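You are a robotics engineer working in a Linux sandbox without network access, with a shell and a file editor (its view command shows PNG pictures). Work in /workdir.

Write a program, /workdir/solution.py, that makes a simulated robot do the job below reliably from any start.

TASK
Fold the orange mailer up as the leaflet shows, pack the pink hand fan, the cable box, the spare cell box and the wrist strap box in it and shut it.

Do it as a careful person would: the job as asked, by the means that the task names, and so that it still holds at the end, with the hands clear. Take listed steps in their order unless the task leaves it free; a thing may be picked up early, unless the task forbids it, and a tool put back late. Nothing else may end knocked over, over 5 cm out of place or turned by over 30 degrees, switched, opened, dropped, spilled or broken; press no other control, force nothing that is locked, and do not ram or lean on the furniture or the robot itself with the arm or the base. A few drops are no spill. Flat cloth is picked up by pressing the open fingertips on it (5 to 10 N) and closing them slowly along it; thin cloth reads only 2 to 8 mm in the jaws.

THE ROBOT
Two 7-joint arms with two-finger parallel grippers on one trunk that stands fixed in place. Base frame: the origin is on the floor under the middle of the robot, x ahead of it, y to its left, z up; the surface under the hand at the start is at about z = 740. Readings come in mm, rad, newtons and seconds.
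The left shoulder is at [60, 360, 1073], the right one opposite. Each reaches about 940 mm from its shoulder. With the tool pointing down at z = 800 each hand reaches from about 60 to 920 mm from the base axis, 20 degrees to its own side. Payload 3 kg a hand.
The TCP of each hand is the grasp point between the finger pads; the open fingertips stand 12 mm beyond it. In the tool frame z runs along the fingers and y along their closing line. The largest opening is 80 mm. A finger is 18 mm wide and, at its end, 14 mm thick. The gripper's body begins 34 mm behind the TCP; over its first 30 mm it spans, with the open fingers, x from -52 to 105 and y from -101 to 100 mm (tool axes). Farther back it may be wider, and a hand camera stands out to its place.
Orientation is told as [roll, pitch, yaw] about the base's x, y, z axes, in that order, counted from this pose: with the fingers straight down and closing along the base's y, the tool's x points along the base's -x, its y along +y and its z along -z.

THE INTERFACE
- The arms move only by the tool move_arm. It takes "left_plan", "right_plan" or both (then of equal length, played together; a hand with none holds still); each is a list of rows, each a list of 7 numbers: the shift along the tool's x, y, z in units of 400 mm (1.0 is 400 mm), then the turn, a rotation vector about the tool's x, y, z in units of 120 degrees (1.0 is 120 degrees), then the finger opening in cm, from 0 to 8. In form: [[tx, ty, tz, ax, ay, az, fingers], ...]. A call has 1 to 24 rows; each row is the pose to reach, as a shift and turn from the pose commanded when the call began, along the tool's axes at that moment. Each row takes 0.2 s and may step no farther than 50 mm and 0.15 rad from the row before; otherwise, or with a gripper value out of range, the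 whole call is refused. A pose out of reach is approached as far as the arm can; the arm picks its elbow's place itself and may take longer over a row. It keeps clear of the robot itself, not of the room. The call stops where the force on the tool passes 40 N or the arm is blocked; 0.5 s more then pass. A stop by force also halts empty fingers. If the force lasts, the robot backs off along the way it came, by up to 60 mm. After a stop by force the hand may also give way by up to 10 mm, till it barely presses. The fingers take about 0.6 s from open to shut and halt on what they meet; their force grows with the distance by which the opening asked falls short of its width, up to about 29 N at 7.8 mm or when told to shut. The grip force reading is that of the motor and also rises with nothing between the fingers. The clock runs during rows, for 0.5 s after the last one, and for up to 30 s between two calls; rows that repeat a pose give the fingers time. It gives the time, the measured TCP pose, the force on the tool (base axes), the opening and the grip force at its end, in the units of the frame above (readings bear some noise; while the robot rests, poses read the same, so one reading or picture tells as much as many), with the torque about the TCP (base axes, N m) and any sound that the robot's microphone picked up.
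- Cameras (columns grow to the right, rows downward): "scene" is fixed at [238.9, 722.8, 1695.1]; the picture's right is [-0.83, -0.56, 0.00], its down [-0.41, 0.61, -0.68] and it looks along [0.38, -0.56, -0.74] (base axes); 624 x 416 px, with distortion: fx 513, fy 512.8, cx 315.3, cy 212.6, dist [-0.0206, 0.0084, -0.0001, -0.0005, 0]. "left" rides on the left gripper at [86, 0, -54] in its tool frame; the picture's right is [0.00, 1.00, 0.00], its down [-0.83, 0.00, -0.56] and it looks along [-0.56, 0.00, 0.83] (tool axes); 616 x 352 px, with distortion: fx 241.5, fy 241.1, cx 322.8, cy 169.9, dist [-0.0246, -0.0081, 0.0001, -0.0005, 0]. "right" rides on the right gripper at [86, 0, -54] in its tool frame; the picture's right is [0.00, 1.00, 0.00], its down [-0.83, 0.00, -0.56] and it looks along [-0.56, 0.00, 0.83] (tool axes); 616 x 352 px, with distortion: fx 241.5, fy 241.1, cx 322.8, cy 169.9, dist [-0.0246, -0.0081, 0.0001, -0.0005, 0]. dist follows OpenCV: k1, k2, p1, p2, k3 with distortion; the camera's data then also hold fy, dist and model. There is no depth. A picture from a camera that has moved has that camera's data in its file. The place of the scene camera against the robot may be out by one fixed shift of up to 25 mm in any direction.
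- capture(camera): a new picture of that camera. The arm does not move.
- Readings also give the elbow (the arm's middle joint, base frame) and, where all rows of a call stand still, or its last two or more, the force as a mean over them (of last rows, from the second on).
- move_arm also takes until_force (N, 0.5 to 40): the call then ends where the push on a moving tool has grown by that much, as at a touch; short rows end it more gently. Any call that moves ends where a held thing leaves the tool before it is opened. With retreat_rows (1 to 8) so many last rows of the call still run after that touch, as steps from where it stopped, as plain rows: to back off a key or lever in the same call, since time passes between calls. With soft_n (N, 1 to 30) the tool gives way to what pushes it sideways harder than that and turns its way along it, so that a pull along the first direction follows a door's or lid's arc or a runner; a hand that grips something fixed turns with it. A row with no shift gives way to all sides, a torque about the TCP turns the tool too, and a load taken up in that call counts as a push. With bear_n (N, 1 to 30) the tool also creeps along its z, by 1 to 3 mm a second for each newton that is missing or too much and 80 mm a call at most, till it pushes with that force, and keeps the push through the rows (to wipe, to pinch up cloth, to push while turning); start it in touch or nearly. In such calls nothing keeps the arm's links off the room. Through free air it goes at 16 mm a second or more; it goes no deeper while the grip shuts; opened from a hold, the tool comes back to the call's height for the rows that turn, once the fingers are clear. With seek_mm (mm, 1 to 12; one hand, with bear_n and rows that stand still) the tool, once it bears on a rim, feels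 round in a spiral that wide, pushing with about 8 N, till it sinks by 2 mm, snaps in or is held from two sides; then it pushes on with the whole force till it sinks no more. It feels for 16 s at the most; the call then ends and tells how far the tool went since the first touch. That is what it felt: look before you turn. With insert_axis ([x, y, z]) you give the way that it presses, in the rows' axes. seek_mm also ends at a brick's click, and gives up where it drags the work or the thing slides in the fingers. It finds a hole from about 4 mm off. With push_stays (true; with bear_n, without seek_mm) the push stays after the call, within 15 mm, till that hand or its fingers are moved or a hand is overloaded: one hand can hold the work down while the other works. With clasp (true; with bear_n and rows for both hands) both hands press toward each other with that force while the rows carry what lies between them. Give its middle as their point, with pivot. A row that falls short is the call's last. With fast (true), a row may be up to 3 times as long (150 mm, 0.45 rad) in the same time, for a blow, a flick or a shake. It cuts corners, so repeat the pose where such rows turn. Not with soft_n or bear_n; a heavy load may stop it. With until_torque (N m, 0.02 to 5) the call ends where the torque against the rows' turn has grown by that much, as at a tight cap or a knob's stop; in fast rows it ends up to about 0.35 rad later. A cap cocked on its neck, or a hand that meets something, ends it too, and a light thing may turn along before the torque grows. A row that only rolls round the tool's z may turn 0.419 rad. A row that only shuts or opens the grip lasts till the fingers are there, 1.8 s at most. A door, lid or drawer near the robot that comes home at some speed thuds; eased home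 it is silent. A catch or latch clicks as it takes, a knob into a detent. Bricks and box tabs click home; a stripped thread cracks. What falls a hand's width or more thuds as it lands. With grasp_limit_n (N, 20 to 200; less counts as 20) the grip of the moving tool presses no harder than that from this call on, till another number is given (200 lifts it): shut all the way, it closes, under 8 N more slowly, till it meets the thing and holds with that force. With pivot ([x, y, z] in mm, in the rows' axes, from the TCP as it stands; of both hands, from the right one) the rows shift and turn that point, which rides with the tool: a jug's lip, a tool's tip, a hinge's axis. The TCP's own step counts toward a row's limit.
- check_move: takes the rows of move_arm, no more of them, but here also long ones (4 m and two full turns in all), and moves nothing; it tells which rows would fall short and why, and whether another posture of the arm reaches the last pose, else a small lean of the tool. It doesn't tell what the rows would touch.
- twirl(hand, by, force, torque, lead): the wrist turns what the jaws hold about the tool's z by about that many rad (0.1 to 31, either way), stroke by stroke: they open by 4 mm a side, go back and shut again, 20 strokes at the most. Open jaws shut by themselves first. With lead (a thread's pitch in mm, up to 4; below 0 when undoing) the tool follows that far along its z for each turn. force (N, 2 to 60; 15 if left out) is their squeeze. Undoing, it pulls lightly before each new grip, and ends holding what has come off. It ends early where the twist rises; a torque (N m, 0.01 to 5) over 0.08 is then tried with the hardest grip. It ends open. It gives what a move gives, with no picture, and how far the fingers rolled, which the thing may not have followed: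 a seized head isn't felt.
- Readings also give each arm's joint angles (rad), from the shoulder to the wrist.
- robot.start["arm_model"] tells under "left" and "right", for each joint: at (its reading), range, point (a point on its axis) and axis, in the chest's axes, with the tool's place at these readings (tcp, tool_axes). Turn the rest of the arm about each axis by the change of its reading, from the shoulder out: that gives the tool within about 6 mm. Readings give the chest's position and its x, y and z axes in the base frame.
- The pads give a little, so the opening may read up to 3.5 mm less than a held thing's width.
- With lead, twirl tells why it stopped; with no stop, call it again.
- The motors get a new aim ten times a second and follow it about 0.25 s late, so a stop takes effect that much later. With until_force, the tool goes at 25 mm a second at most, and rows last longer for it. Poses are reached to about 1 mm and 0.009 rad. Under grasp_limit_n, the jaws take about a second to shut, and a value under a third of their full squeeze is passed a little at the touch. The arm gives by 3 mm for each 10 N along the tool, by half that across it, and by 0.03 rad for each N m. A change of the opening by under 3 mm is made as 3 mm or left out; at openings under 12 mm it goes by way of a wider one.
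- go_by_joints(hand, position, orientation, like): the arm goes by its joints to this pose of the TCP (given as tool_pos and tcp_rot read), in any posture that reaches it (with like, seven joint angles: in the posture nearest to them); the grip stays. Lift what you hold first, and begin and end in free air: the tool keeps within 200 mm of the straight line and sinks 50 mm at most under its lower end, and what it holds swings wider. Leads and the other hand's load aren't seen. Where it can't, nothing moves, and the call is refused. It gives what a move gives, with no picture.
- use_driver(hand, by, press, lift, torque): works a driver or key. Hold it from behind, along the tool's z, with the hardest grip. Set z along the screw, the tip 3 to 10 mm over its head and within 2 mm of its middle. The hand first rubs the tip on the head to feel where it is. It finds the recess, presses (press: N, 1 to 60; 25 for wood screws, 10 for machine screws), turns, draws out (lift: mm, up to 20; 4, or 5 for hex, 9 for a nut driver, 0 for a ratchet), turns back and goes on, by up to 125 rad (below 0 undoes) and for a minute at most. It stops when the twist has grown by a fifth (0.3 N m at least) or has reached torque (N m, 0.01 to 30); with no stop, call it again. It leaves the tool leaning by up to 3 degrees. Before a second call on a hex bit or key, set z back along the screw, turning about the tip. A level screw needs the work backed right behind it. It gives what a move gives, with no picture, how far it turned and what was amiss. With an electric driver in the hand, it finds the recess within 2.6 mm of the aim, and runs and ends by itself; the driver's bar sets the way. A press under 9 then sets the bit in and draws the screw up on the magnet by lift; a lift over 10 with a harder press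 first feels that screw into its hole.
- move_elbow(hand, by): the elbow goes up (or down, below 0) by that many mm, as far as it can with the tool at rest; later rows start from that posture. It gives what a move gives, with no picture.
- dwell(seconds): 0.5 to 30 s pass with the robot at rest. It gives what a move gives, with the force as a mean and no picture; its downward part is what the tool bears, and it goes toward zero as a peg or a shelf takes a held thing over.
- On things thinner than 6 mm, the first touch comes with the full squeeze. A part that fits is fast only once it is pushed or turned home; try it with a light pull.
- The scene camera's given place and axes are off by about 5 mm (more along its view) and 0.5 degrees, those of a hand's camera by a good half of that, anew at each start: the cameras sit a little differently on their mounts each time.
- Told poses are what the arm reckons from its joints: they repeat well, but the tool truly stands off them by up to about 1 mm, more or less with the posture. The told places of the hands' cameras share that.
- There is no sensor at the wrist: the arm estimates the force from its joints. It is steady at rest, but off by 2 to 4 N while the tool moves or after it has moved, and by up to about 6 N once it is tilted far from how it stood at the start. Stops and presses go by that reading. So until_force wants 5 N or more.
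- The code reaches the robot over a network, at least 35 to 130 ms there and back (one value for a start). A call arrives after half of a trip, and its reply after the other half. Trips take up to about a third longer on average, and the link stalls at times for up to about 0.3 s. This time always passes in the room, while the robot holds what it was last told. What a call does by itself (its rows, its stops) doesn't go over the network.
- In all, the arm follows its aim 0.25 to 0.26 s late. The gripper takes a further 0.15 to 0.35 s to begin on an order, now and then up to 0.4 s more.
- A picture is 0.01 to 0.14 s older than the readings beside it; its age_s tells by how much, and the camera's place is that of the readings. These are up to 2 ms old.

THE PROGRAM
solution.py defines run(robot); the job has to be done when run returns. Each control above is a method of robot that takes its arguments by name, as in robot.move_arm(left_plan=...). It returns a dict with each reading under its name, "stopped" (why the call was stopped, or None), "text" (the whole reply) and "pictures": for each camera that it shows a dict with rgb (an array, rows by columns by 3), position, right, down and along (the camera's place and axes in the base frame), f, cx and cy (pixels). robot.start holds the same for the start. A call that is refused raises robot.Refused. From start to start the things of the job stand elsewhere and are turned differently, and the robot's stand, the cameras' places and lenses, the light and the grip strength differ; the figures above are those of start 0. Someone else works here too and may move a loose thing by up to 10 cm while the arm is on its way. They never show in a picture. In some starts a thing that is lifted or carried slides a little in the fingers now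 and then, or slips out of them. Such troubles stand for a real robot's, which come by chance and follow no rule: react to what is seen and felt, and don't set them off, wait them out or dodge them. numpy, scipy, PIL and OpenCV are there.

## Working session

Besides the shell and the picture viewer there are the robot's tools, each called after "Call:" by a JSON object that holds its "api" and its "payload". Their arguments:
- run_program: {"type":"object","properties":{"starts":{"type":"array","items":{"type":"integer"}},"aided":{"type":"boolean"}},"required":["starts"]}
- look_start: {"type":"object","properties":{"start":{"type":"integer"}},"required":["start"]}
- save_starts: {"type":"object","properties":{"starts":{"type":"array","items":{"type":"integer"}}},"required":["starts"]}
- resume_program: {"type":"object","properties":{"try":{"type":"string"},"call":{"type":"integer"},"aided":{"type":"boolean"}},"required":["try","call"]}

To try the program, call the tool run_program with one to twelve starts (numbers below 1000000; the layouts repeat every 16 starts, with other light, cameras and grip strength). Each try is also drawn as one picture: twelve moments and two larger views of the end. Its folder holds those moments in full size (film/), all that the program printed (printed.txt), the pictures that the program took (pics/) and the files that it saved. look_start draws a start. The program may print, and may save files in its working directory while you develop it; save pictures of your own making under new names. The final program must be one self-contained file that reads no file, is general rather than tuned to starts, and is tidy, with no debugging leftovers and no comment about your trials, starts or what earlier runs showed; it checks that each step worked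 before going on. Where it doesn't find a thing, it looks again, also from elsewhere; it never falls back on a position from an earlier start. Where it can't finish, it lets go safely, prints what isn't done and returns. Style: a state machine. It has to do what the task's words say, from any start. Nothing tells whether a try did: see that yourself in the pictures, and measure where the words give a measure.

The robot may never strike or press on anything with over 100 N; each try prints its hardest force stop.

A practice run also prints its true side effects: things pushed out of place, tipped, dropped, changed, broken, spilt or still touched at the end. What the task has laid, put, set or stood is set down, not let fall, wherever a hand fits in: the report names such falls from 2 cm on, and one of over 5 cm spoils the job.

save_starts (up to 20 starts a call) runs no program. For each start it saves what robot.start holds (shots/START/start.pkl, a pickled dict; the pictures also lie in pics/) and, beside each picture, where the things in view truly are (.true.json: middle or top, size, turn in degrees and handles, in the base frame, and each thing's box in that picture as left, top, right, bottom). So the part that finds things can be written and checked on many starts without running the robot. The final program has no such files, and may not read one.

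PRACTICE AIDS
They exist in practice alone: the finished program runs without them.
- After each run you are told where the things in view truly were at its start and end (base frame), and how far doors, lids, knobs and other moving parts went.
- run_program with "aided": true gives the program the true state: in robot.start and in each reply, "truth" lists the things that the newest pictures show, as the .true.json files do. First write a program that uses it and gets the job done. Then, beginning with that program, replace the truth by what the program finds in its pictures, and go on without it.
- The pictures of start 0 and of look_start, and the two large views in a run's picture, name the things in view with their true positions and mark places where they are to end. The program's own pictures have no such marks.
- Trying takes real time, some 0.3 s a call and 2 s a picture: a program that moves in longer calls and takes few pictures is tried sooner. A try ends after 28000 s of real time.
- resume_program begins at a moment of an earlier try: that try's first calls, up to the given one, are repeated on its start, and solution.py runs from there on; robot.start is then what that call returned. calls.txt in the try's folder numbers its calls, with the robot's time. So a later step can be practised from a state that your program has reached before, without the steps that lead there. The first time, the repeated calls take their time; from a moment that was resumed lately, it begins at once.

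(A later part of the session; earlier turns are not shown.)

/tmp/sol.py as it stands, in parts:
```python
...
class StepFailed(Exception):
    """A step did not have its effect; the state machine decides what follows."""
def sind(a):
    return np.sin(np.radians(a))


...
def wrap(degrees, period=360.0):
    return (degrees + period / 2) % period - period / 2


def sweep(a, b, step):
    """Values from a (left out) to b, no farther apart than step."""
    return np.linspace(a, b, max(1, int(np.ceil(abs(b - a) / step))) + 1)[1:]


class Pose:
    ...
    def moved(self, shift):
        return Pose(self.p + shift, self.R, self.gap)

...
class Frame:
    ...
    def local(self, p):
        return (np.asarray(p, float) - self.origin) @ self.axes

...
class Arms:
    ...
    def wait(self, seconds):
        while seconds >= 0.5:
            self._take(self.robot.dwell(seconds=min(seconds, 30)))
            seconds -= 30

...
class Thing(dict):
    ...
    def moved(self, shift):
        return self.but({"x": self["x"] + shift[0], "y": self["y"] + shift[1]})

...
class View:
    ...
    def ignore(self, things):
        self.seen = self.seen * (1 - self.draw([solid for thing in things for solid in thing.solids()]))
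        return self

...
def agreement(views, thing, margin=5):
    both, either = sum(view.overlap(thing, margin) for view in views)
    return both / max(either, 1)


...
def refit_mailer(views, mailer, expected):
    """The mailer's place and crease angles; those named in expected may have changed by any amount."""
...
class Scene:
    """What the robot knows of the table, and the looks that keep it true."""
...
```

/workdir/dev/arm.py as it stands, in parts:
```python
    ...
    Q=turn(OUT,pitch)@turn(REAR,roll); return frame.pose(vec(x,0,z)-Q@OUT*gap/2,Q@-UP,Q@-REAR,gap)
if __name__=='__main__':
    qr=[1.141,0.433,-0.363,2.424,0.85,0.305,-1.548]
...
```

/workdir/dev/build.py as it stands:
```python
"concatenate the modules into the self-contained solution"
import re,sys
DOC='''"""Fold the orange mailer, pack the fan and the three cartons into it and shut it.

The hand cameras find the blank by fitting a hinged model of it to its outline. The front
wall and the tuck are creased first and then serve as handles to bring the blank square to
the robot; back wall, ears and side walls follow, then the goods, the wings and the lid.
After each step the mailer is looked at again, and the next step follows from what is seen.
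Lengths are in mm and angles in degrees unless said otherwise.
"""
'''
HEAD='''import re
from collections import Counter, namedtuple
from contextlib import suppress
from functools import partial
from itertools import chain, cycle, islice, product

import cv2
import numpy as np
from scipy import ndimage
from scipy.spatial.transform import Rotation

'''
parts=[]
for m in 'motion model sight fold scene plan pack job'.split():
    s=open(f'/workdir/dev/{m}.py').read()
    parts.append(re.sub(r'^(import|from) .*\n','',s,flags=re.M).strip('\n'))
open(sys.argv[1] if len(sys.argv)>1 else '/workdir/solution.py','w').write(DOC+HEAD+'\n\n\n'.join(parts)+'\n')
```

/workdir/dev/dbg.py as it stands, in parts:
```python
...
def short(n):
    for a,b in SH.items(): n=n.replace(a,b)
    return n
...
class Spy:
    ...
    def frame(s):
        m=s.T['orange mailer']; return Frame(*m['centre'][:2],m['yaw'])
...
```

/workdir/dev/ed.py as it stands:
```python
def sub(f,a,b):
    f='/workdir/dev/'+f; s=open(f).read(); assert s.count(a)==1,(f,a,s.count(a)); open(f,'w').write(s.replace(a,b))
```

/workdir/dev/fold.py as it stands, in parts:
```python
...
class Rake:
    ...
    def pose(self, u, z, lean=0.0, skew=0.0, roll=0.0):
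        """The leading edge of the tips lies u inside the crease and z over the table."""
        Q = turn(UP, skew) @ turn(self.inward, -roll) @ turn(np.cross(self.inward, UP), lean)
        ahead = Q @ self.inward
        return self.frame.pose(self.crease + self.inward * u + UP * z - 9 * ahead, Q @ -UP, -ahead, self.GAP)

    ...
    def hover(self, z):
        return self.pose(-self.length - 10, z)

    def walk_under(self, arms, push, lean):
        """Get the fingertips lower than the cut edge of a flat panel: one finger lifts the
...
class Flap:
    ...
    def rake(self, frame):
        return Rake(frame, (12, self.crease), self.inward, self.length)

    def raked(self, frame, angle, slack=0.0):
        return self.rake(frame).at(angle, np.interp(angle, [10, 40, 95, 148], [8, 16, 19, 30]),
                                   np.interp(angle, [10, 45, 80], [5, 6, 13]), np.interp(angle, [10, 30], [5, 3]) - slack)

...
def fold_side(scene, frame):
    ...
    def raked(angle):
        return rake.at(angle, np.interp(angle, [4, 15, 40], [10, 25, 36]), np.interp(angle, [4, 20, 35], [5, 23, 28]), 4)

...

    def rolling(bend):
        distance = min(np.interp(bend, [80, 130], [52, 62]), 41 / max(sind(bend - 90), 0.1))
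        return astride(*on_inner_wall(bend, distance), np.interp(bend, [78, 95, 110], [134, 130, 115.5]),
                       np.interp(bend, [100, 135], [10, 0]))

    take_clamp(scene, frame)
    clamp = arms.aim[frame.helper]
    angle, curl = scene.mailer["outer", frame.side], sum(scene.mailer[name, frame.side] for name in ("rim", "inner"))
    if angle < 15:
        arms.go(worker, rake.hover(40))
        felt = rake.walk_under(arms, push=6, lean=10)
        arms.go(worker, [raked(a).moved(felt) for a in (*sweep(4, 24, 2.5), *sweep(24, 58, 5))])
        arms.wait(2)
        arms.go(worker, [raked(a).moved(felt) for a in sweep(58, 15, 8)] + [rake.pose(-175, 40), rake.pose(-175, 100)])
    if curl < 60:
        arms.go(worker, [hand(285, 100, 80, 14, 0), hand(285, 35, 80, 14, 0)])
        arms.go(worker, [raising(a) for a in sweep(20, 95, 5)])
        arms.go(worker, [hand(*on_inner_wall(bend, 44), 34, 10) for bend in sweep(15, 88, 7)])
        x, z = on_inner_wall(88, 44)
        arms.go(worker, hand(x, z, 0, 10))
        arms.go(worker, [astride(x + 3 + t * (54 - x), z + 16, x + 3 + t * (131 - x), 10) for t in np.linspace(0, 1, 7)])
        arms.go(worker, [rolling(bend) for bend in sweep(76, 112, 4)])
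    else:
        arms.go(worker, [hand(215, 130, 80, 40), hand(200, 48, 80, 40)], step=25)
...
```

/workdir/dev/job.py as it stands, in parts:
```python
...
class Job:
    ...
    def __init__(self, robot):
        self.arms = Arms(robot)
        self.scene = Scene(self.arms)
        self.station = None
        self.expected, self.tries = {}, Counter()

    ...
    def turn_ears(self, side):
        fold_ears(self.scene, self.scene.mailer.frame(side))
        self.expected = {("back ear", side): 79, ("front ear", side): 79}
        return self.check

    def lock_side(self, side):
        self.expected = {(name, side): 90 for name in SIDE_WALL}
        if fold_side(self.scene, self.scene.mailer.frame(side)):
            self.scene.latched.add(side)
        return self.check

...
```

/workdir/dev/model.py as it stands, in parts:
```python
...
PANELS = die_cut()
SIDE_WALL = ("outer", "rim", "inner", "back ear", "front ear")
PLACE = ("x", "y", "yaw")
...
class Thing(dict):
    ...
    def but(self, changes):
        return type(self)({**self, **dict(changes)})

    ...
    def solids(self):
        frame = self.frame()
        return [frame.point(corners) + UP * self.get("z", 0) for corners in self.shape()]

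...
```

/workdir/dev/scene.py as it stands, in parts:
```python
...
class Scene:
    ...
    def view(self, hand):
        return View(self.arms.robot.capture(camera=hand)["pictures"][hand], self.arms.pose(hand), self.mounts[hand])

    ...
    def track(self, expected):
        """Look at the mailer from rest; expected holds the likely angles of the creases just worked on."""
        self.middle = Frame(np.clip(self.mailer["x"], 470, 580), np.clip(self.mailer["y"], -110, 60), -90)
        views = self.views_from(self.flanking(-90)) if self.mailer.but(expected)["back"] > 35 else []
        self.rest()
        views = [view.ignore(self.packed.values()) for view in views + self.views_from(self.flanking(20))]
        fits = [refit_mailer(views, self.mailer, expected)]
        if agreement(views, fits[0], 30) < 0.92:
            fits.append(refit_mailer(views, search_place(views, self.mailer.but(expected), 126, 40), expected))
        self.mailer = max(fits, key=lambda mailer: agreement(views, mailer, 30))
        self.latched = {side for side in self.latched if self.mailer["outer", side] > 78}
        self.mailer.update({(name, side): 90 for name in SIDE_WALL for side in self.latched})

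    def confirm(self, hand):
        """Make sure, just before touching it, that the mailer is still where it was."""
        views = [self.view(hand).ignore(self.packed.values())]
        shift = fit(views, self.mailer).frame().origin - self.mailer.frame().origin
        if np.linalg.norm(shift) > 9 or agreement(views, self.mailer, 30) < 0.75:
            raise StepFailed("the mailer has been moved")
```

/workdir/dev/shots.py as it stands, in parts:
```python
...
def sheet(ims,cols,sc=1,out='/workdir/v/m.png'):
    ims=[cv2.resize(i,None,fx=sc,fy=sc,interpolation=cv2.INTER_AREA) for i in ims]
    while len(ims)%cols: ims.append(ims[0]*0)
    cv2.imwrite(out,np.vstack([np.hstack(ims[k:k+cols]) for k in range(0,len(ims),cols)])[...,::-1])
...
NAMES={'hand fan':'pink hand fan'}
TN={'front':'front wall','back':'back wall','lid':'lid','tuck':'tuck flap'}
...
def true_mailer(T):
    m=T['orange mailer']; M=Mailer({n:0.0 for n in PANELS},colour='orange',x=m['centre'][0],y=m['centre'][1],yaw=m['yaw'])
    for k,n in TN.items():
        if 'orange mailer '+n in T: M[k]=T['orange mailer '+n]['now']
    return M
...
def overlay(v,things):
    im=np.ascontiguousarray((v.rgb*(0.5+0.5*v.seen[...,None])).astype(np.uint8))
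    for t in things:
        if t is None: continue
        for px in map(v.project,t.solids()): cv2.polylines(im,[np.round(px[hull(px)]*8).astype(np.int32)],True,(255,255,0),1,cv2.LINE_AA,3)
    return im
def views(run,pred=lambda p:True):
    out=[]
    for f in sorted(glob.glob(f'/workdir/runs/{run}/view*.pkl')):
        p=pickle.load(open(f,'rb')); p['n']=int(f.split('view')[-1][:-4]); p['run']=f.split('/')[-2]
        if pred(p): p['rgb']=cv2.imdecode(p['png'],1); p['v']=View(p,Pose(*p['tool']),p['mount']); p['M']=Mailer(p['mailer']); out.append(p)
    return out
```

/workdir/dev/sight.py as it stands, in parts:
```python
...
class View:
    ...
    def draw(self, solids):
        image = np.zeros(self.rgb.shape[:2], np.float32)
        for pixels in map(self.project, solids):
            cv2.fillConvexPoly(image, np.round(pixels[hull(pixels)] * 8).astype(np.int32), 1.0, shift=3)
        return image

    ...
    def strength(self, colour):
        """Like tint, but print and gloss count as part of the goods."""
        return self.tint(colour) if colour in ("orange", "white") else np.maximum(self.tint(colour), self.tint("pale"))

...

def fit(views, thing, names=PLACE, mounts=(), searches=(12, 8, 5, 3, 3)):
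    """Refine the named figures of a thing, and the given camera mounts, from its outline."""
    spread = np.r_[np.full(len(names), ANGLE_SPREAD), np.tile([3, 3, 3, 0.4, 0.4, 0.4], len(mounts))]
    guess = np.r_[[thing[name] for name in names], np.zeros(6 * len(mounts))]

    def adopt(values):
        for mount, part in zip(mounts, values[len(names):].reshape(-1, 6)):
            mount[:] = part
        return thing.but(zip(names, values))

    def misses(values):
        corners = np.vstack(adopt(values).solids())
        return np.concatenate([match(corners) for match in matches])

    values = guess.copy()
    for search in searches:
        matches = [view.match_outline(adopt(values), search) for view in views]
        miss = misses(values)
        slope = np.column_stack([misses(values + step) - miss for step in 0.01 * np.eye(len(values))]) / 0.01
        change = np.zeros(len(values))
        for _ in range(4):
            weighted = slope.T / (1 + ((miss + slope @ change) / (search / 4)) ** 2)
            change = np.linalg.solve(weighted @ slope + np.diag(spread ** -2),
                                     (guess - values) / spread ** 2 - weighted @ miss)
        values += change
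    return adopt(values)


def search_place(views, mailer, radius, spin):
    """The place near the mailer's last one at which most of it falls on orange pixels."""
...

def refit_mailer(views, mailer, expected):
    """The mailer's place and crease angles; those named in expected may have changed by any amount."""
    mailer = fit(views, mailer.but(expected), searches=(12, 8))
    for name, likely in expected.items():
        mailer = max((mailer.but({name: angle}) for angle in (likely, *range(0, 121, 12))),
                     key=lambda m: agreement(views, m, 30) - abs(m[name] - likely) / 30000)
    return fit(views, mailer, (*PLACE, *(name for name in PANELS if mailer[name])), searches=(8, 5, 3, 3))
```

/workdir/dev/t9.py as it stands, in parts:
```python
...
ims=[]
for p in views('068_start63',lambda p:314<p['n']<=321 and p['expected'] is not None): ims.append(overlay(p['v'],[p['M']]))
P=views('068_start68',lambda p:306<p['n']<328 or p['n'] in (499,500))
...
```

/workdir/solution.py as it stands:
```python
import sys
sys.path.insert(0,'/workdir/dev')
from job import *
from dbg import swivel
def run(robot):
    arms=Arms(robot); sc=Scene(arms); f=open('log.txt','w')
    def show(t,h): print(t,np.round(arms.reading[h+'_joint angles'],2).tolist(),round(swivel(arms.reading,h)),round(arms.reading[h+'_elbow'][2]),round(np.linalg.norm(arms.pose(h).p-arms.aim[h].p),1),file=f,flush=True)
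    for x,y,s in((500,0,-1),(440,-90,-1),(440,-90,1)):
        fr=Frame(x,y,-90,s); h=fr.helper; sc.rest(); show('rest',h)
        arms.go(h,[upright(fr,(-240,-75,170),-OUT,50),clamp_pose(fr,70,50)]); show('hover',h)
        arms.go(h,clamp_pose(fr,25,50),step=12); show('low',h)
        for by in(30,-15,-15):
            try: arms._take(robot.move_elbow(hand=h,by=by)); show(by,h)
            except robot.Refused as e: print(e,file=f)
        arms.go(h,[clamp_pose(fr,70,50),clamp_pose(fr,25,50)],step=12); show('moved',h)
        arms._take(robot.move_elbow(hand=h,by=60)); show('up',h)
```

```bash
cd /workdir/dev
cat > t11.py <<'E'
"offline test of Scene.track's fit: t11.py run [state prefix]"
from shots import *
from job import *
from dbg import short
import sys,time
def groups(run,pred=lambda p:True):
    G=[]
    for p in views(run,lambda p:p['expected'] is not None and pred(p)):
        if G and p['n']-G[-1][-1]['n']<9 and p['mailer']==G[-1][-1]['mailer']: G[-1].append(p)
        else: G.append([p])
    return G
def truth(g):
    t=true_mailer(g[-1]['T']); fresh=set().union(*[p['fresh'] for p in g])
    return t,fresh
def packed(g):
    t,_=truth(g); out=[]
    for n in GOODS:
        q=g[-1]['T'].get(NAMES.get(n,n))
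        if q and (np.abs(t.frame().local(q['centre'])[:2])<(105,68)).all(): out.append(GOODS[n].but(dict(x=q['centre'][0],y=q['centre'][1],yaw=q['yaw'],z=3)))
    return out
def report(g,m,V):
    t,fresh=truth(g)
    return (f"{g[0]['run'][-7:]} {g[0]['n']} {g[0]['state']} A{agreement(V,m,30):.2f}/{agreement(V,t,30):.2f} e{m['x']-t['x']:.1f},{m['y']-t['y']:.1f},{wrap(m['yaw']-t['yaw']):.1f} "
       +' '.join(f"{short(TN[k])}={m[k]:.0f}/{t[k]:.0f}" for k in TN if abs(m[k]-t[k])>10 and 'orange mailer '+TN[k] in fresh))
if __name__=='__main__':
    cv2.setNumThreads(1)
    for run in sys.argv[1].split(','):
        for g in groups(run,lambda p:len(sys.argv)<3 or p['state'].startswith(tuple(sys.argv[2].split(',')))):
            V=[p['v'].ignore(packed(g)) for p in g]; t0=time.process_time()
            m=locate_mailer(V,g[0]['M'],g[0]['expected'])
            print(report(g,m,V),f'{time.process_time()-t0:.1f}s',flush=True)
E
python - <<'E'
import sys; sys.path.insert(0,'/workdir/dev')
from t11 import *
ims=[]
for run,st,k in (('068_start50','lock_side(-1)',0),('068_start63','turn_ears(-1)',1)):
    g=groups(run,lambda p:p['state']==st)[k]
    V=[p['v'] for p in g]; m=refit_mailer(V,g[0]['M'],g[0]['expected']); print(report(g,m,V), m['lid'], g[0]['M']['lid'],g[0]['M']['tuck'])
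    ims+=[overlay(v,[m]) for v in V]
sheet(ims,2)
E
```

```text
start50 283 lock_side(-1) A0.85/0.96 e0.3,-1.6,-0.7 Rbe=78/90 Rtop=67/89 Rin=122/91 Lout=79/5 Ltop=0/12 Lin=77/-1 1.379760219737795 1.3634972110457302 2.0440260229180334Traceback (most recent call last):
  File "<stdin>", line 5, in <module>
IndexError: list index out of range
```

View /workdir/v/m.png

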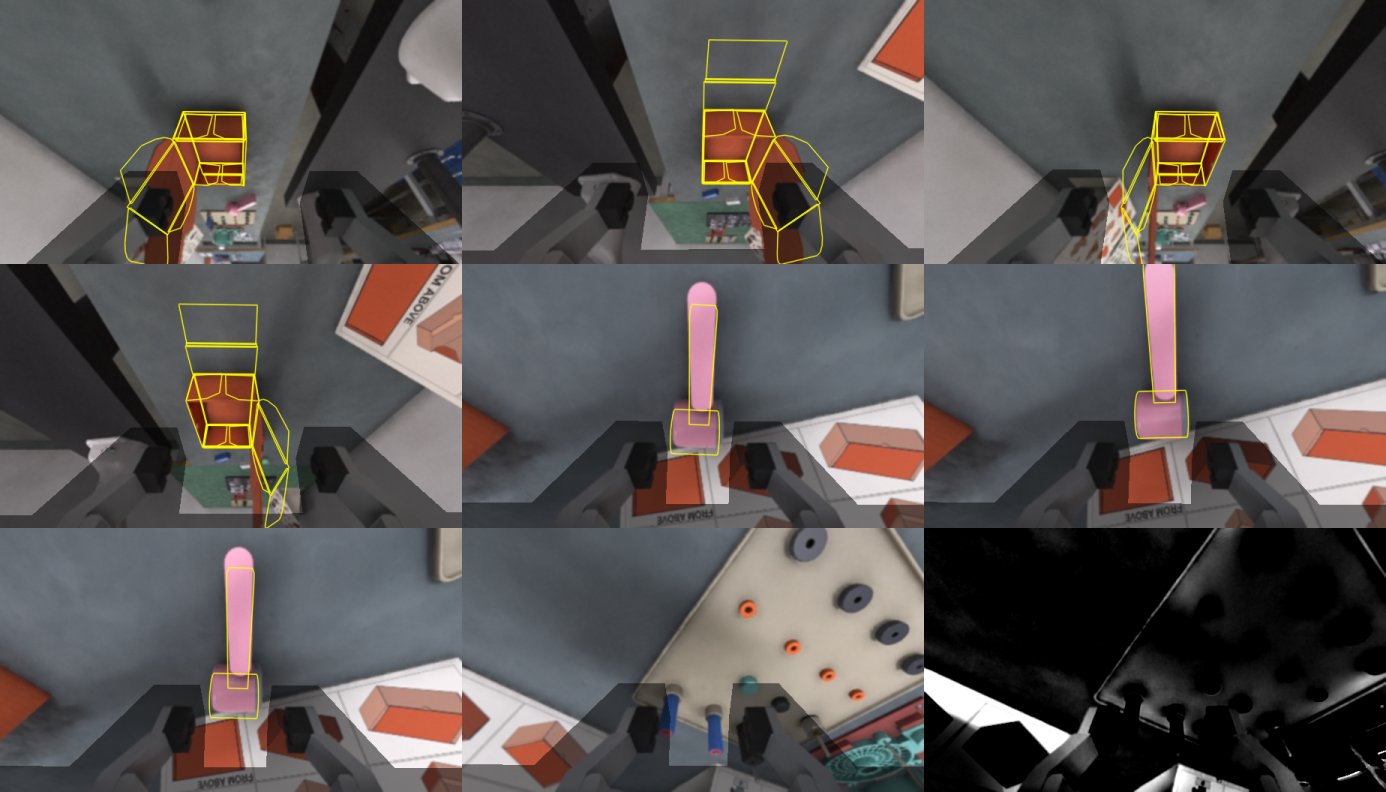

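```bash
cd /workdir/runs; for r in 068_start57 068_start54 068_start48; do echo == $r; awk '/^## [0-9]+ shut/{c++} c==1' $r/log.txt | cut -c1-170 | head -28; done; for r in 064_start2[89] 065_start3[4-9] 065_start43 068_start{48,49,54,57,63,68}; do echo $r $(awk '/^## [0-9]+ shut/{c++} c==1' $r/log.txt | grep -E '^[0-9]+ [lr]\[-?12[0-9]|^[0-9]+ [lr]\[-?11[0-9]' | cut -c1-50 | head -2); done
```

```text
== 068_start57
## 474 shut(1) t=878
475  l[-286.4,-5.0,186.9]F[1,0,0]g80 
476  l[-183.3,-6.6,130.4]F[2,-2,-1]g80 B=90
478  l[-123.4,-6.6,101.9]F[1,-1,-2]g80 
479  l[-124.1,-5.9,95.9]F[2,-2,-2]g80 
480  l[-125.4,-8.1,86.9]F[3,-1,20]g80 
481  r[-27.6,63.1,318.1]F[1,0,1]g79 
482  r[-27.3,66.7,251.0]F[-1,-1,1]g79 
483  r[-27.0,66.4,250.6]F[0,-1,2]g5 lid=-0
484  r[-27.8,28.5,205.7]F[-1,-1,4]g6 lid=2 tuck=95
485  l[-125.4,-8.2,86.9]F[1,-2,21]g80 r[-27.8,28.5,205.4]F[-2,-1,3]g6 
486  r[-27.3,35.6,232.3]F[0,0,0]g5 tuck=50
487  r[-27.4,35.5,232.3]F[0,0,-1]g30 tuck=46
488  r[-27.0,34.3,307.4]F[-1,-1,-1]g30 M[479,-49,741]-89t0 
489  r[-27.4,108.2,207.2]F[0,-1,0]g0 
490  r[-28.1,-10.7,138.9]F[1,-1,4]g0 M[479,-50,741]-89t0 B=91 Lin=86 Ltop=95 Lw=88 lid=58
491  r[-27.6,-7.9,138.3]F[1,1,3]g78 M[477,-50,741]-89t1 
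492  r[-28.9,-22.6,156.1]F[0,-1,1]g76 M[456,-51,741]-88t0 lid=51 tuck=58
493  r[-28.4,-52.0,134.4]F[1,-3,3]g47 M[491,-51,741]-90t0 Ltop=93 Rw=89 lid=66 tuck=84
494  r[-28.8,-64.2,115.2]F[-3,-3,2]g47 M[496,-52,741]-90t0 lid=75 tuck=75 rJ3=-1.24
495  r[-28.5,-77.2,128.2]F[0,1,0]g71 M[497,-52,741]-90t0 lid=69 tuck=46
496  r[-28.4,-82.7,93.9]F[3,-2,8]g70 M[496,-52,741]-90t0 lid=87 tuck=38
497  r[-28.4,-82.3,91.0]F[4,-4,21]g69 lid=88 tuck=15
498  l[-128.6,-29.0,80.0]F[2,-1,-2]g80 r[-28.6,-83.2,90.8]F[3,-4,20]g69 M[497,-52,741]-90t0 
499  r[-27.8,-83.8,113.4]F[-1,0,1]g70 lid=78 tuck=32
500  l[-302.0,-41.1,206.7]F[3,1,1]g80 r[-28.2,-84.3,192.8]F[-1,-2,-1]g70 lid=58
501  l[-305.6,-45.4,212.3]F[2,1,-2]g80 r[-28.2,-84.3,192.8]F[-1,-2,-1]g70 
502  l[-309.1,1.9,271.9]F[2,0,-1]g80 r[298.6,2.6,272.2]F[-2,0,0]g80 
== 068_start54
## 458 shut(1) t=828
459  l[-282.9,-2.7,186.1]F[-2,0,1]g80 
460  l[-179.7,-3.9,129.0]F[0,-1,0]g80 B=90
462  l[-120.2,-4.2,100.4]F[1,-1,-1]g80 
463  l[-120.1,-4.3,94.6]F[0,-1,0]g80 
464  l[-120.6,-5.8,88.7]F[0,-2,28]g80 
465  r[-23.1,68.1,317.7]F[0,-1,0]g80 
466  r[-22.7,68.2,249.7]F[2,1,0]g80 
467  r[-23.2,68.6,249.8]F[0,0,0]g5 
468  r[-23.7,29.2,205.9]F[0,1,4]g5 lid=3 tuck=95
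469  l[-120.3,-5.5,88.7]F[-1,-2,29]g80 r[-23.7,29.2,205.7]F[-1,1,3]g5 
470  r[-22.9,35.5,232.0]F[-1,0,-1]g5 tuck=50
471  r[-22.8,36.1,231.7]F[-2,0,-1]g30 lid=2 tuck=46
472  r[-23.3,32.9,307.3]F[0,0,0]g30 
473  r[-22.4,107.5,207.2]F[0,0,0]g0 
474  r[-23.2,-10.6,138.5]F[1,0,3]g0 B=91 Lw=89 lid=58
475  r[-23.1,-10.5,138.4]F[2,1,1]g78 
476  r[-23.1,-45.2,154.3]F[0,-1,3]g78 Rw=88 lid=53 tuck=44
477  r[-23.8,-38.5,133.3]F[-2,-3,1]g47 lid=56 tuck=112
478  r[-23.7,-46.6,114.0]F[-2,-3,2]g47 lid=65
479  r[-23.5,-58.3,127.9]F[0,3,0]g71 F=88 tuck=104
480  r[-23.7,-65.3,91.3]F[0,0,2]g71 Ltop=91 lid=88 tuck=92
481  r[-23.5,-65.2,86.1]F[2,-3,11]g71 Lin=86 Ltop=95 lid=91 tuck=89
482  l[-119.2,-6.1,88.4]F[2,-1,27]g80 r[-23.7,-64.8,86.1]F[1,-2,10]g71 
483  r[-23.0,-64.4,112.1]F[0,0,-2]g71 
484  l[-296.5,-16.1,206.2]F[0,0,1]g80 r[-23.6,-64.6,192.7]F[0,0,-1]g71 
485  l[-299.4,-19.5,211.5]F[0,0,0]g80 r[-23.6,-64.6,192.5]F[0,0,-1]g71 
486  l[-303.5,9.5,270.9]F[-1,0,1]g80 r[304.2,30.4,272.2]F[0,0,0]g80 
== 068_start48
## 514 shut(-1) t=933
515  r[283.6,-3.8,187.2]F[0,0,0]g80 lid=-1 rJ3=1.45
516  r[181.3,-5.9,129.5]F[0,0,1]g80  rJ3=2.31
518  r[121.1,-5.5,100.9]F[0,-2,0]g80 Rw=87 rJ3=2.42
519  r[120.9,-5.5,95.5]F[-1,-2,0]g80  rJ3=2.43
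520  r[121.9,-7.6,86.4]F[0,-1,19]g80 Rw=86 rJ3=2.44
521  l[25.3,64.3,317.1]F[-1,0,-2]g80 
522  l[25.4,67.7,250.3]F[-1,0,-1]g80 
523  l[25.0,67.0,250.3]F[-1,0,-1]g6 
524  l[25.9,29.9,205.8]F[-1,0,3]g5 lid=2 tuck=95
525  l[25.9,29.9,205.7]F[-1,0,3]g5 r[121.6,-7.9,86.4]F[0,-1,20]g80  rJ3=2.45
526  l[25.0,35.6,231.5]F[0,1,-1]g4 tuck=52
527  l[24.8,35.5,231.6]F[0,1,-2]g30 tuck=46
528  l[25.4,33.4,307.0]F[-2,1,-2]g30 
529  l[25.8,108.0,206.9]F[-1,0,-2]g0 
530  l[24.6,-9.8,138.6]F[0,0,0]g0 B=91 Rin=86 Rtop=94 Rw=88 lid=58
531  l[25.0,-9.3,138.3]F[0,1,-1]g78 tuck=45
532  l[24.9,-45.2,156.1]F[-2,2,-2]g75 Lw=88 lid=53
533  l[24.6,-38.0,134.7]F[-1,-3,1]g47 lid=54 tuck=112
534  l[25.0,-46.4,115.7]F[-2,-1,2]g48 lid=64
535  l[25.2,-57.3,127.9]F[-1,-1,1]g72 F=89 lid=65 tuck=104
536  l[24.8,-64.0,91.9]F[-2,1,1]g69 lid=88 tuck=92
537  l[25.1,-64.2,86.4]F[-2,-1,10]g69 lid=91 tuck=89
538  l[25.0,-63.9,86.4]F[-1,0,10]g69 r[120.9,-8.4,86.0]F[-1,-2,20]g80  rJ3=2.45
539  l[25.1,-64.1,112.6]F[-1,1,-3]g69 
540  l[25.1,-63.8,192.6]F[-3,0,-2]g69 r[297.1,-18.6,206.7]F[-1,0,0]g80 Rw=89
541  l[25.1,-63.9,192.6]F[-3,0,-2]g69 r[300.4,-21.5,211.6]F[-1,-1,-1]g80 
542  l[-303.0,16.4,271.6]F[-1,0,-3]g80 r[302.5,25.2,271.8]F[1,-1,0]g80 
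064_start28
064_start29
065_start34
065_start35
065_start37
065_start38
065_start39
065_start43
068_start48
068_start49
068_start54
068_start57
068_start63
068_start68
```

```bash
cd /workdir/dev; git status 2>/dev/null | head -2; mkdir -p old/c8; cp motion.py model.py sight.py fold.py scene.py plan.py pack.py job.py old/c8/; python - <<'E'
from ed import sub
# 1. locating the mailer
s=open('sight.py').read(); i=s.index('def refit_mailer')
open('sight.py','w').write(s[:i]+'''def refit_mailer(views, mailer, loose):
    """The mailer's place and crease angles; the loose creases may be off by any amount."""
    mailer = fit(views, mailer, searches=(12, 8))
    for name in loose:
        likely = mailer[name]
        mailer = max((mailer.but({name: angle}) for angle in (likely, *range(1, 122, 12))),
                     key=lambda m: cover(views, m) * (1 - abs(m[name] - likely) / 20000))
    mailer = fit(views, mailer, (*PLACE, *(name for name in PANELS if mailer[name])), searches=(8, 5, 3, 3))
    return mailer.but({"lid": max(mailer["lid"], -3)})


def locate_mailer(views, mailer, expected):
    """The mailer after a piece of work; expected holds the angles that the work should have left."""
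    fits = [refit_mailer(views, mailer.but(expected), expected)]
    if agreement(views, fits[0], 30) < 0.93:
        bent = [name for name in PANELS if mailer[name] or name in expected]
        guesses = mailer, search_place(views, mailer, 126, 40), search_place(views, mailer.but(expected), 126, 40)
        fits += [refit_mailer(views, guess, bent) for guess in guesses]
    return max(fits, key=lambda candidate: cover(views, candidate) * (1 if candidate is fits[0] else 0.99))
''')
sub('sight.py','''def fit(views,''','''def cover(views, thing):
    """The pixels of its colour that the thing would explain, less the others that it would hide."""
    return sum((view.draw(thing.solids()) * view.seen * np.sign(view.strength(thing["colour"]) - 0.5)).sum() for view in views)


def fit(views,''')
sub('scene.py','''        fits = [refit_mailer(views, self.mailer, expected)]
        if agreement(views, fits[0], 30) < 0.92:
            fits.append(refit_mailer(views, search_place(views, self.mailer.but(expected), 126, 40), expected))
        self.mailer = max(fits, key=lambda mailer: agreement(views, mailer, 30))
''','''        self.mailer = locate_mailer(views, self.mailer, expected)
''')
E
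(python t11.py 068_start50,068_start58,068_start62,068_start54 lock,recover > /tmp/a.txt &
python t11.py 068_start63,068_start57 turn,lock,shut,recover > /tmp/b.txt; wait); cat /tmp/a.txt /tmp/b.txt | sed -E 's/ [RL](top|in)=[0-9-]+\/(8[0-9]|9[0-9])//g' | cut -c1-150
```

```text
start50 220 lock_side(1) A0.97/0.97 e0.4,-0.5,0.2 Rbe=79/90 0.4s
start50 283 lock_side(-1) A0.97/0.96 e0.2,-1.4,-0.6 Rbe=77/90 0.4s
start50 307 recover A0.97/0.93 e-0.2,-1.3,0.2 Rbe=72/90 0.4s
start50 330 recover A0.97/0.97 e0.3,-1.1,0.1 Rbe=72/90 0.4s
start50 354 recover A0.96/0.95 e-0.1,-0.4,0.0 Rbe=26/90 0.4s
start50 377 recover A0.97/0.97 e0.3,-1.4,-0.1 0.4s
start50 401 recover A0.97/0.96 e0.3,-0.5,-0.2 0.4s
start58 123 recover A0.93/0.95 e-1.2,1.0,0.5 Rfe=0/-10 Rbe=0/50 Lfe=0/-10 0.1s
start58 146 recover A0.93/0.97 e-0.8,0.8,-0.0 Rfe=0/-10 Rbe=0/52 Lfe=0/-10 0.1s
start58 168 recover A0.94/0.97 e-0.9,1.4,0.2 Rfe=0/-10 Rbe=0/52 Lfe=0/-10 0.1s
start58 274 lock_side(1) A0.97/0.96 e-0.7,0.3,0.2 Rbe=79/90 0.3s
start58 337 lock_side(-1) A0.97/0.96 e-1.0,0.2,0.1 Rfe=70/90 Rbe=79/90 Lfe=65/79 0.4s
start58 361 recover A0.97/0.96 e-1.2,1.1,0.2 Rbe=30/90 Lfe=68/78 0.4s
start58 389 recover A0.97/0.96 e-1.3,0.4,0.2 Lfe=66/78 Ltop=4/15 0.4s
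start62 224 lock_side(1) A0.97/0.97 e-0.6,-1.2,-0.3 Rfe=78/90 Rbe=78/90 0.4s
start62 287 lock_side(-1) A0.97/0.97 e-0.6,-1.1,-0.6 Rbe=68/90 0.4s
start62 314 recover A0.97/0.96 e-0.5,-1.2,-0.7 0.4s
start62 329 recover A0.97/0.96 e-0.6,-1.3,-0.7 Rbe=78/90 0.4s
start62 344 recover A0.97/0.96 e-0.7,-1.4,-0.7 Rbe=79/90 0.4s
start62 368 recover A0.97/0.97 e-0.8,-1.9,0.1 Rbe=78/90 0.4s
start62 395 recover A0.97/0.97 e-0.4,-1.7,0.2 Rfe=77/90 Rbe=70/90 0.4s
start54 220 lock_side(1) A0.97/0.97 e-0.2,-0.9,-0.2 0.4s
start54 256 recover A0.96/0.96 e0.2,-0.2,-0.6 Rbe=79/90 Ltop=27/53 Lin=35/4 0.4s
start54 292 lock_side(-1) A0.96/0.96 e0.8,-0.9,-0.8 Lfe=77/90 Lbe=76/90 0.4s
start63 32 recover A0.98/0.98 e-0.1,-0.0,-0.4  0.1s
start63 167 turn_ears(1) A0.96/0.96 e0.1,0.2,-0.7  0.2s
start63 193 recover A0.95/0.95 e0.4,0.5,0.2 Lbe=0/78 0.1s
start63 221 turn_ears(-1) A0.97/0.96 e0.1,0.0,-0.6  0.2s
start63 268 lock_side(1) A0.97/0.97 e0.4,-0.4,0.0 Rfe=75/90 Rbe=77/90 2.6s
start63 317 lock_side(-1) A0.96/0.96 e0.4,1.0,0.1 Rfe=70/90 Rbe=78/90 Lfe=79/90 Lbe=77/90 3.1s
start63 463 turn_wing(1) A0.93/0.89 e0.9,0.4,0.2 Rfe=78/90 Lfe=74/90 3.2s
start63 480 turn_wing(-1) A0.93/0.89 e1.0,-0.4,0.2 Rfe=78/90 Lfe=70/90 Lbe=79/90 3.5s
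start63 497 recover A0.94/0.95 e0.8,0.0,0.1 Rfe=77/90 Lfe=75/90 3.3s
start63 531 shut(1) A0.94/0.97 e-0.7,-0.0,0.3 Rfe=78/90 Rw=111/89 Lfe=71/90 Lbe=79/90 Lw=110/89 3.1s
start57 33 recover A0.98/0.98 e-1.7,0.6,-0.2  0.1s
start57 52 recover A0.98/0.98 e-1.4,1.1,0.0  0.1s
start57 72 recover A0.98/0.97 e-1.9,0.4,0.2  0.1s
start57 189 turn_ears(1) A0.96/0.97 e-0.5,2.1,-0.2 Lbe=0/-11 0.2s
start57 218 turn_ears(-1) A0.98/0.97 e0.0,1.7,0.0  0.2s
start57 261 lock_side(1) A0.97/0.96 e-0.9,0.7,0.2 Rbe=79/90 0.3s
start57 308 lock_side(-1) A0.97/0.96 e-0.2,1.4,0.2 Rfe=77/90 Rbe=72/90 0.4s
start57 453 turn_wing(1) A0.94/0.88 e-0.4,1.5,0.3 Rfe=75/90 Rbe=75/90 Lfe=79/90 Lbe=73/90 0.2s
start57 470 turn_wing(-1) A0.93/0.89 e-0.6,2.4,0.3 Rfe=70/90 Rbe=28/90 Lbe=74/90 0.2s
start57 504 shut(1) A0.94/0.95 e-1.1,2.1,0.2 Rfe=77/90 Rbe=30/90 Rw=73/89 Lw=74/89 0.3s
start57 530 shut(1) A0.96/0.96 e-0.4,1.2,0.4 Rbe=71/90 Rw=72/89 Lbe=74/90 Lw=74/89 0.3s
start57 556 shut(1) A0.97/0.95 e-0.4,1.2,0.8 Rw=72/89 Lw=75/89 0.3s
start57 583 shut(1) A0.96/0.96 e-0.6,1.1,-0.2 Rw=73/89 Lbe=75/90 Lw=74/89 0.3s
start57 609 shut(1) A0.96/0.95 e-0.3,0.8,-0.2 Rw=70/89 Lbe=75/90 Lw=76/89 0.3s
start57 635 shut(1) A0.97/0.96 e-0.1,1.2,0.1 Rw=75/89 Lw=75/89 0.3s
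```

```bash
cd /workdir/dev; python - <<'E'
from ed import sub
# 2. side rake with a look
sub('fold.py','''    angle, curl = scene.mailer["outer", frame.side], sum(scene.mailer[name, frame.side] for name in ("rim", "inner"))
    if angle < 15:
        arms.go(worker, rake.hover(40))
        felt = rake.walk_under(arms, push=6, lean=10)
        arms.go(worker, [raked(a).moved(felt) for a in (*sweep(4, 24, 2.5), *sweep(24, 58, 5))])
        arms.wait(2)
        arms.go(worker, [raked(a).moved(felt) for a in sweep(58, 15, 8)] + [rake.pose(-175, 40), rake.pose(-175, 100)])
    if curl < 60:
''','''    creases = [(name, frame.side) for name in SIDE_WALL[:3]]

    def edge_height():
        return np.dot((75.2, 6.6, 73.7), sind(np.cumsum([scene.mailer[name] for name in creases])))

    curl = scene.mailer[creases[1]] + scene.mailer[creases[2]]
    if edge_height() < 42 and curl < 60:
        arms.go(worker, rake.hover(40))
        if edge_height() < 13:
            felt = rake.walk_under(arms, push=6, lean=10)
        else:
            felt = np.zeros(3)
            arms.go(worker, rake.pose(-165, 5, 10), step=6)
        arms.go(worker, [raked(a).moved(felt) for a in (*sweep(2, 24, 2.5), *sweep(24, 58, 5))])
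        arms.wait(2)
        arms.go(worker, [raked(a).moved(felt) for a in sweep(58, 15, 8)] + [rake.pose(-175, 40), rake.pose(-175, 100)])
        scene.glance(worker, dict(zip(creases, (25, 4, 1))))
        if edge_height() < 42:
            raise StepFailed("the side wall has not risen")
    if curl < 60:
''')
sub('fold.py','*sweep(2, 24, 2.5)','*sweep(4, 24, 2.5)')
sub('scene.py','''    def confirm(self, hand):''','''    def glance(self, hand, expected):
        """Measure some creases of the mailer while it is held fast."""
        seen = refit_mailer([self.view(hand)], self.mailer.but(expected), expected)
        self.mailer.update({name: seen[name] for name in expected})

    def confirm(self, hand):''')
E
grep -n "def refit_mailer" -A12 sight.py >/dev/null; cd ..; awk '/^## [0-9]+ lock/{c++} c==1' runs/068_start54/log.txt | cut -c1-140 | head -36; echo; tail -45 runs/069_start50/log.txt | cut -c1-140
```

```text
## 178 lock_side(1) t=347
179  l[-86.5,-69.1,115.8]F[-2,-1,1]g50 
181  l[-85.8,-69.3,57.6]F[-2,1,0]g50 
182  l[-85.0,-68.6,57.6]F[-1,1,0]g14 
183  l[-85.0,-69.1,46.9]F[-1,0,2]g14 
184  l[-84.9,-70.0,47.0]F[0,0,2]g3 M[501,-1,741]-91t0 F=90
185  l[-84.9,-70.2,46.8]F[1,0,25]g3 
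186  r[287.3,-0.1,52.3]F[-1,-1,1]g50 
187  r[287.6,0.5,18.6]F[1,0,-1]g50 
188  r[287.6,0.6,12.3]F[0,0,5]g50 
189  r[281.7,1.3,13.1]F[3,1,-1]g50 M[501,0,741]-91t0 
190  r[281.2,1.6,13.1]F[6,2,-1]g50 
191  r[280.6,1.4,12.8]F[8,2,1]g50 
192  r[279.3,-4.0,18.9]F[10,-1,1]g50 M[501,0,741]-90t0 B=82 Rin=5 Rtop=5
193  r[200.5,-3.4,127.7]F[2,0,-1]g50 Rfe=86 Rin=16 Rout=45 Rtop=15
194  l[-85.2,-68.9,46.0]F[-1,-1,23]g3 r[201.9,-3.4,127.5]F[2,0,-1]g50 M[501,1,741]-90t0 Rin=15 Rtop=14
195  r[298.2,-0.6,112.6]F[-1,-1,0]g50 M[501,0,741]-91t0 Rin=7 Rout=19 Rtop=6
196  r[250.2,0.2,56.6]F[-1,-1,1]g80 Rfe=80
197  r[79.8,-1.5,146.1]F[1,-1,0]g45 M[501,1,741]-91t0 Rbe=89 Rfe=89 Rin=12 Rout=87 Rtop=12
198  r[50.8,-1.4,100.7]F[1,1,4]g34 M[501,0,741]-91t0 B=79 Rbe=95 Rin=21 Rout=90 Rtop=64 HH9:wrist/body
199  r[67.8,-1.3,97.9]F[-1,0,3]g0 Rin=18 Rtop=67
200  r[98.3,-1.5,105.9]F[-1,0,2]g78 Rbe=88 Rin=16 Rout=84 Rtop=62
201  r[86.9,-1.6,69.4]F[-2,-1,3]g63 B=81 Rbe=96 Rin=61 Rout=89 Rtop=52
202  r[102.0,-1.2,51.2]F[-2,2,2]g27 B=82 Rbe=89 Rin=92 Rtop=64
203  r[106.3,-1.5,49.5]F[-3,1,-2]g18 Rin=104 !stopped in row 2 (right hand): the held thing left the tool; the commanded pose is now the mea
204  l[-84.7,-70.3,44.9]F[1,-1,23]g3 r[106.5,-1.3,49.1]F[-4,-1,0]g18 
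205  r[110.3,-0.9,48.1]F[-7,0,-1]g9 M[500,0,741]-91t0 Rin=114 Rout=90 Rtop=66
206  r[110.3,-1.4,48.3]F[0,1,-2]g9 Rin=115 Rtop=64
207  r[109.8,-0.9,46.7]F[3,-8,22]g10 Rin=108 Rtop=71
208  r[110.2,0.6,45.6]F[2,-2,19]g10 Rin=97 Rtop=83 !heard: click,click
209  r[112.1,-0.6,51.7]F[0,0,-2]g36 
210  r[112.0,-0.6,51.7]F[0,0,-2]g36 
211  r[112.5,-0.5,51.6]F[-1,0,-1]g36 
212  r[282.0,-29.5,161.7]F[0,0,-1]g36 B=88
213  l[-85.0,-69.8,44.1]F[-1,0,1]g30 
214  l[-84.9,-69.4,50.9]F[-1,0,1]g30 

0  l[-304.0,15.5,270.9]F[0,0,2]g80 r[304.5,26.7,271.0]F[1,-1,-1]g80 M[499,28,741]-91t0 Lbe=79 Lfe=81 Rbe=90 Rin=91 Rout=90 Rtop=88 !taken
## 224 lock_side(-1) t=452
225  r[88.6,-67.8,114.3]F[1,1,2]g50 B=88 F=89 Rfe=90 tuck=3
227  r[88.0,-68.5,56.6]F[0,0,1]g50 
228  r[88.0,-68.5,56.6]F[0,1,1]g14 
229  r[87.7,-67.4,45.6]F[0,-1,3]g14 
230  r[87.6,-68.5,45.6]F[0,-1,4]g3 M[500,28,741]-91t0 
231  r[87.7,-68.5,45.5]F[-1,0,27]g3 
232  l[-287.7,-2.6,51.3]F[0,0,2]g50 
233  l[-288.2,-1.5,18.2]F[-1,-1,0]g50 
234  l[-287.1,-1.3,12.2]F[-1,-2,9]g50 
235  l[-281.2,-0.6,12.6]F[-9,2,1]g50 
236  l[-280.2,-1.2,19.4]F[-9,0,2]g50 M[500,27,741]-91t0 Lin=6 Ltop=6
237  l[-280.0,-1.8,22.1]F[-5,2,0]g50 
238  l[-279.2,-1.9,26.8]F[-4,2,0]g50 Lin=7 Lout=2 Ltop=7
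239  l[-277.8,-1.9,31.7]F[-6,2,0]g50 Lin=8 Ltop=9
240  l[-275.7,-1.6,36.9]F[-7,2,0]g50 Lin=10 Ltop=11
241  l[-272.9,-1.5,42.0]F[-7,1,0]g50 Lin=12 Lout=3 Ltop=12
242  l[-270.2,-1.8,46.4]F[-6,0,1]g50 Lin=14 Lout=4 Ltop=14
243  l[-266.2,-2.0,51.7]F[-6,-1,0]g50 Lin=12 Lout=9
244  l[-263.0,-1.6,58.6]F[-4,0,0]g50 Lout=12 Ltop=12
245  l[-256.7,-1.7,70.0]F[-3,1,0]g50 Lout=17
246  l[-249.9,-2.0,80.8]F[-2,0,0]g50 Lout=21 Ltop=14
247  l[-242.4,-2.0,91.1]F[-3,1,0]g50 Lfe=82 Lin=14 Lout=24 Ltop=15
248  l[-233.1,-2.6,101.3]F[-2,0,-2]g50 M[501,27,741]-91t0 Lout=28 Ltop=17
249  l[-224.5,-1.8,111.2]F[-1,0,0]g50 M[500,27,741]-91t0 Lin=10 Lout=37 Ltop=14
250  l[-214.7,-1.4,119.3]F[-1,-1,0]g50 Lin=9 Lout=43 Ltop=13
251  l[-202.9,-1.5,126.5]F[-2,0,0]g50 Lout=49
## FAIL lock_side(-1): end
```

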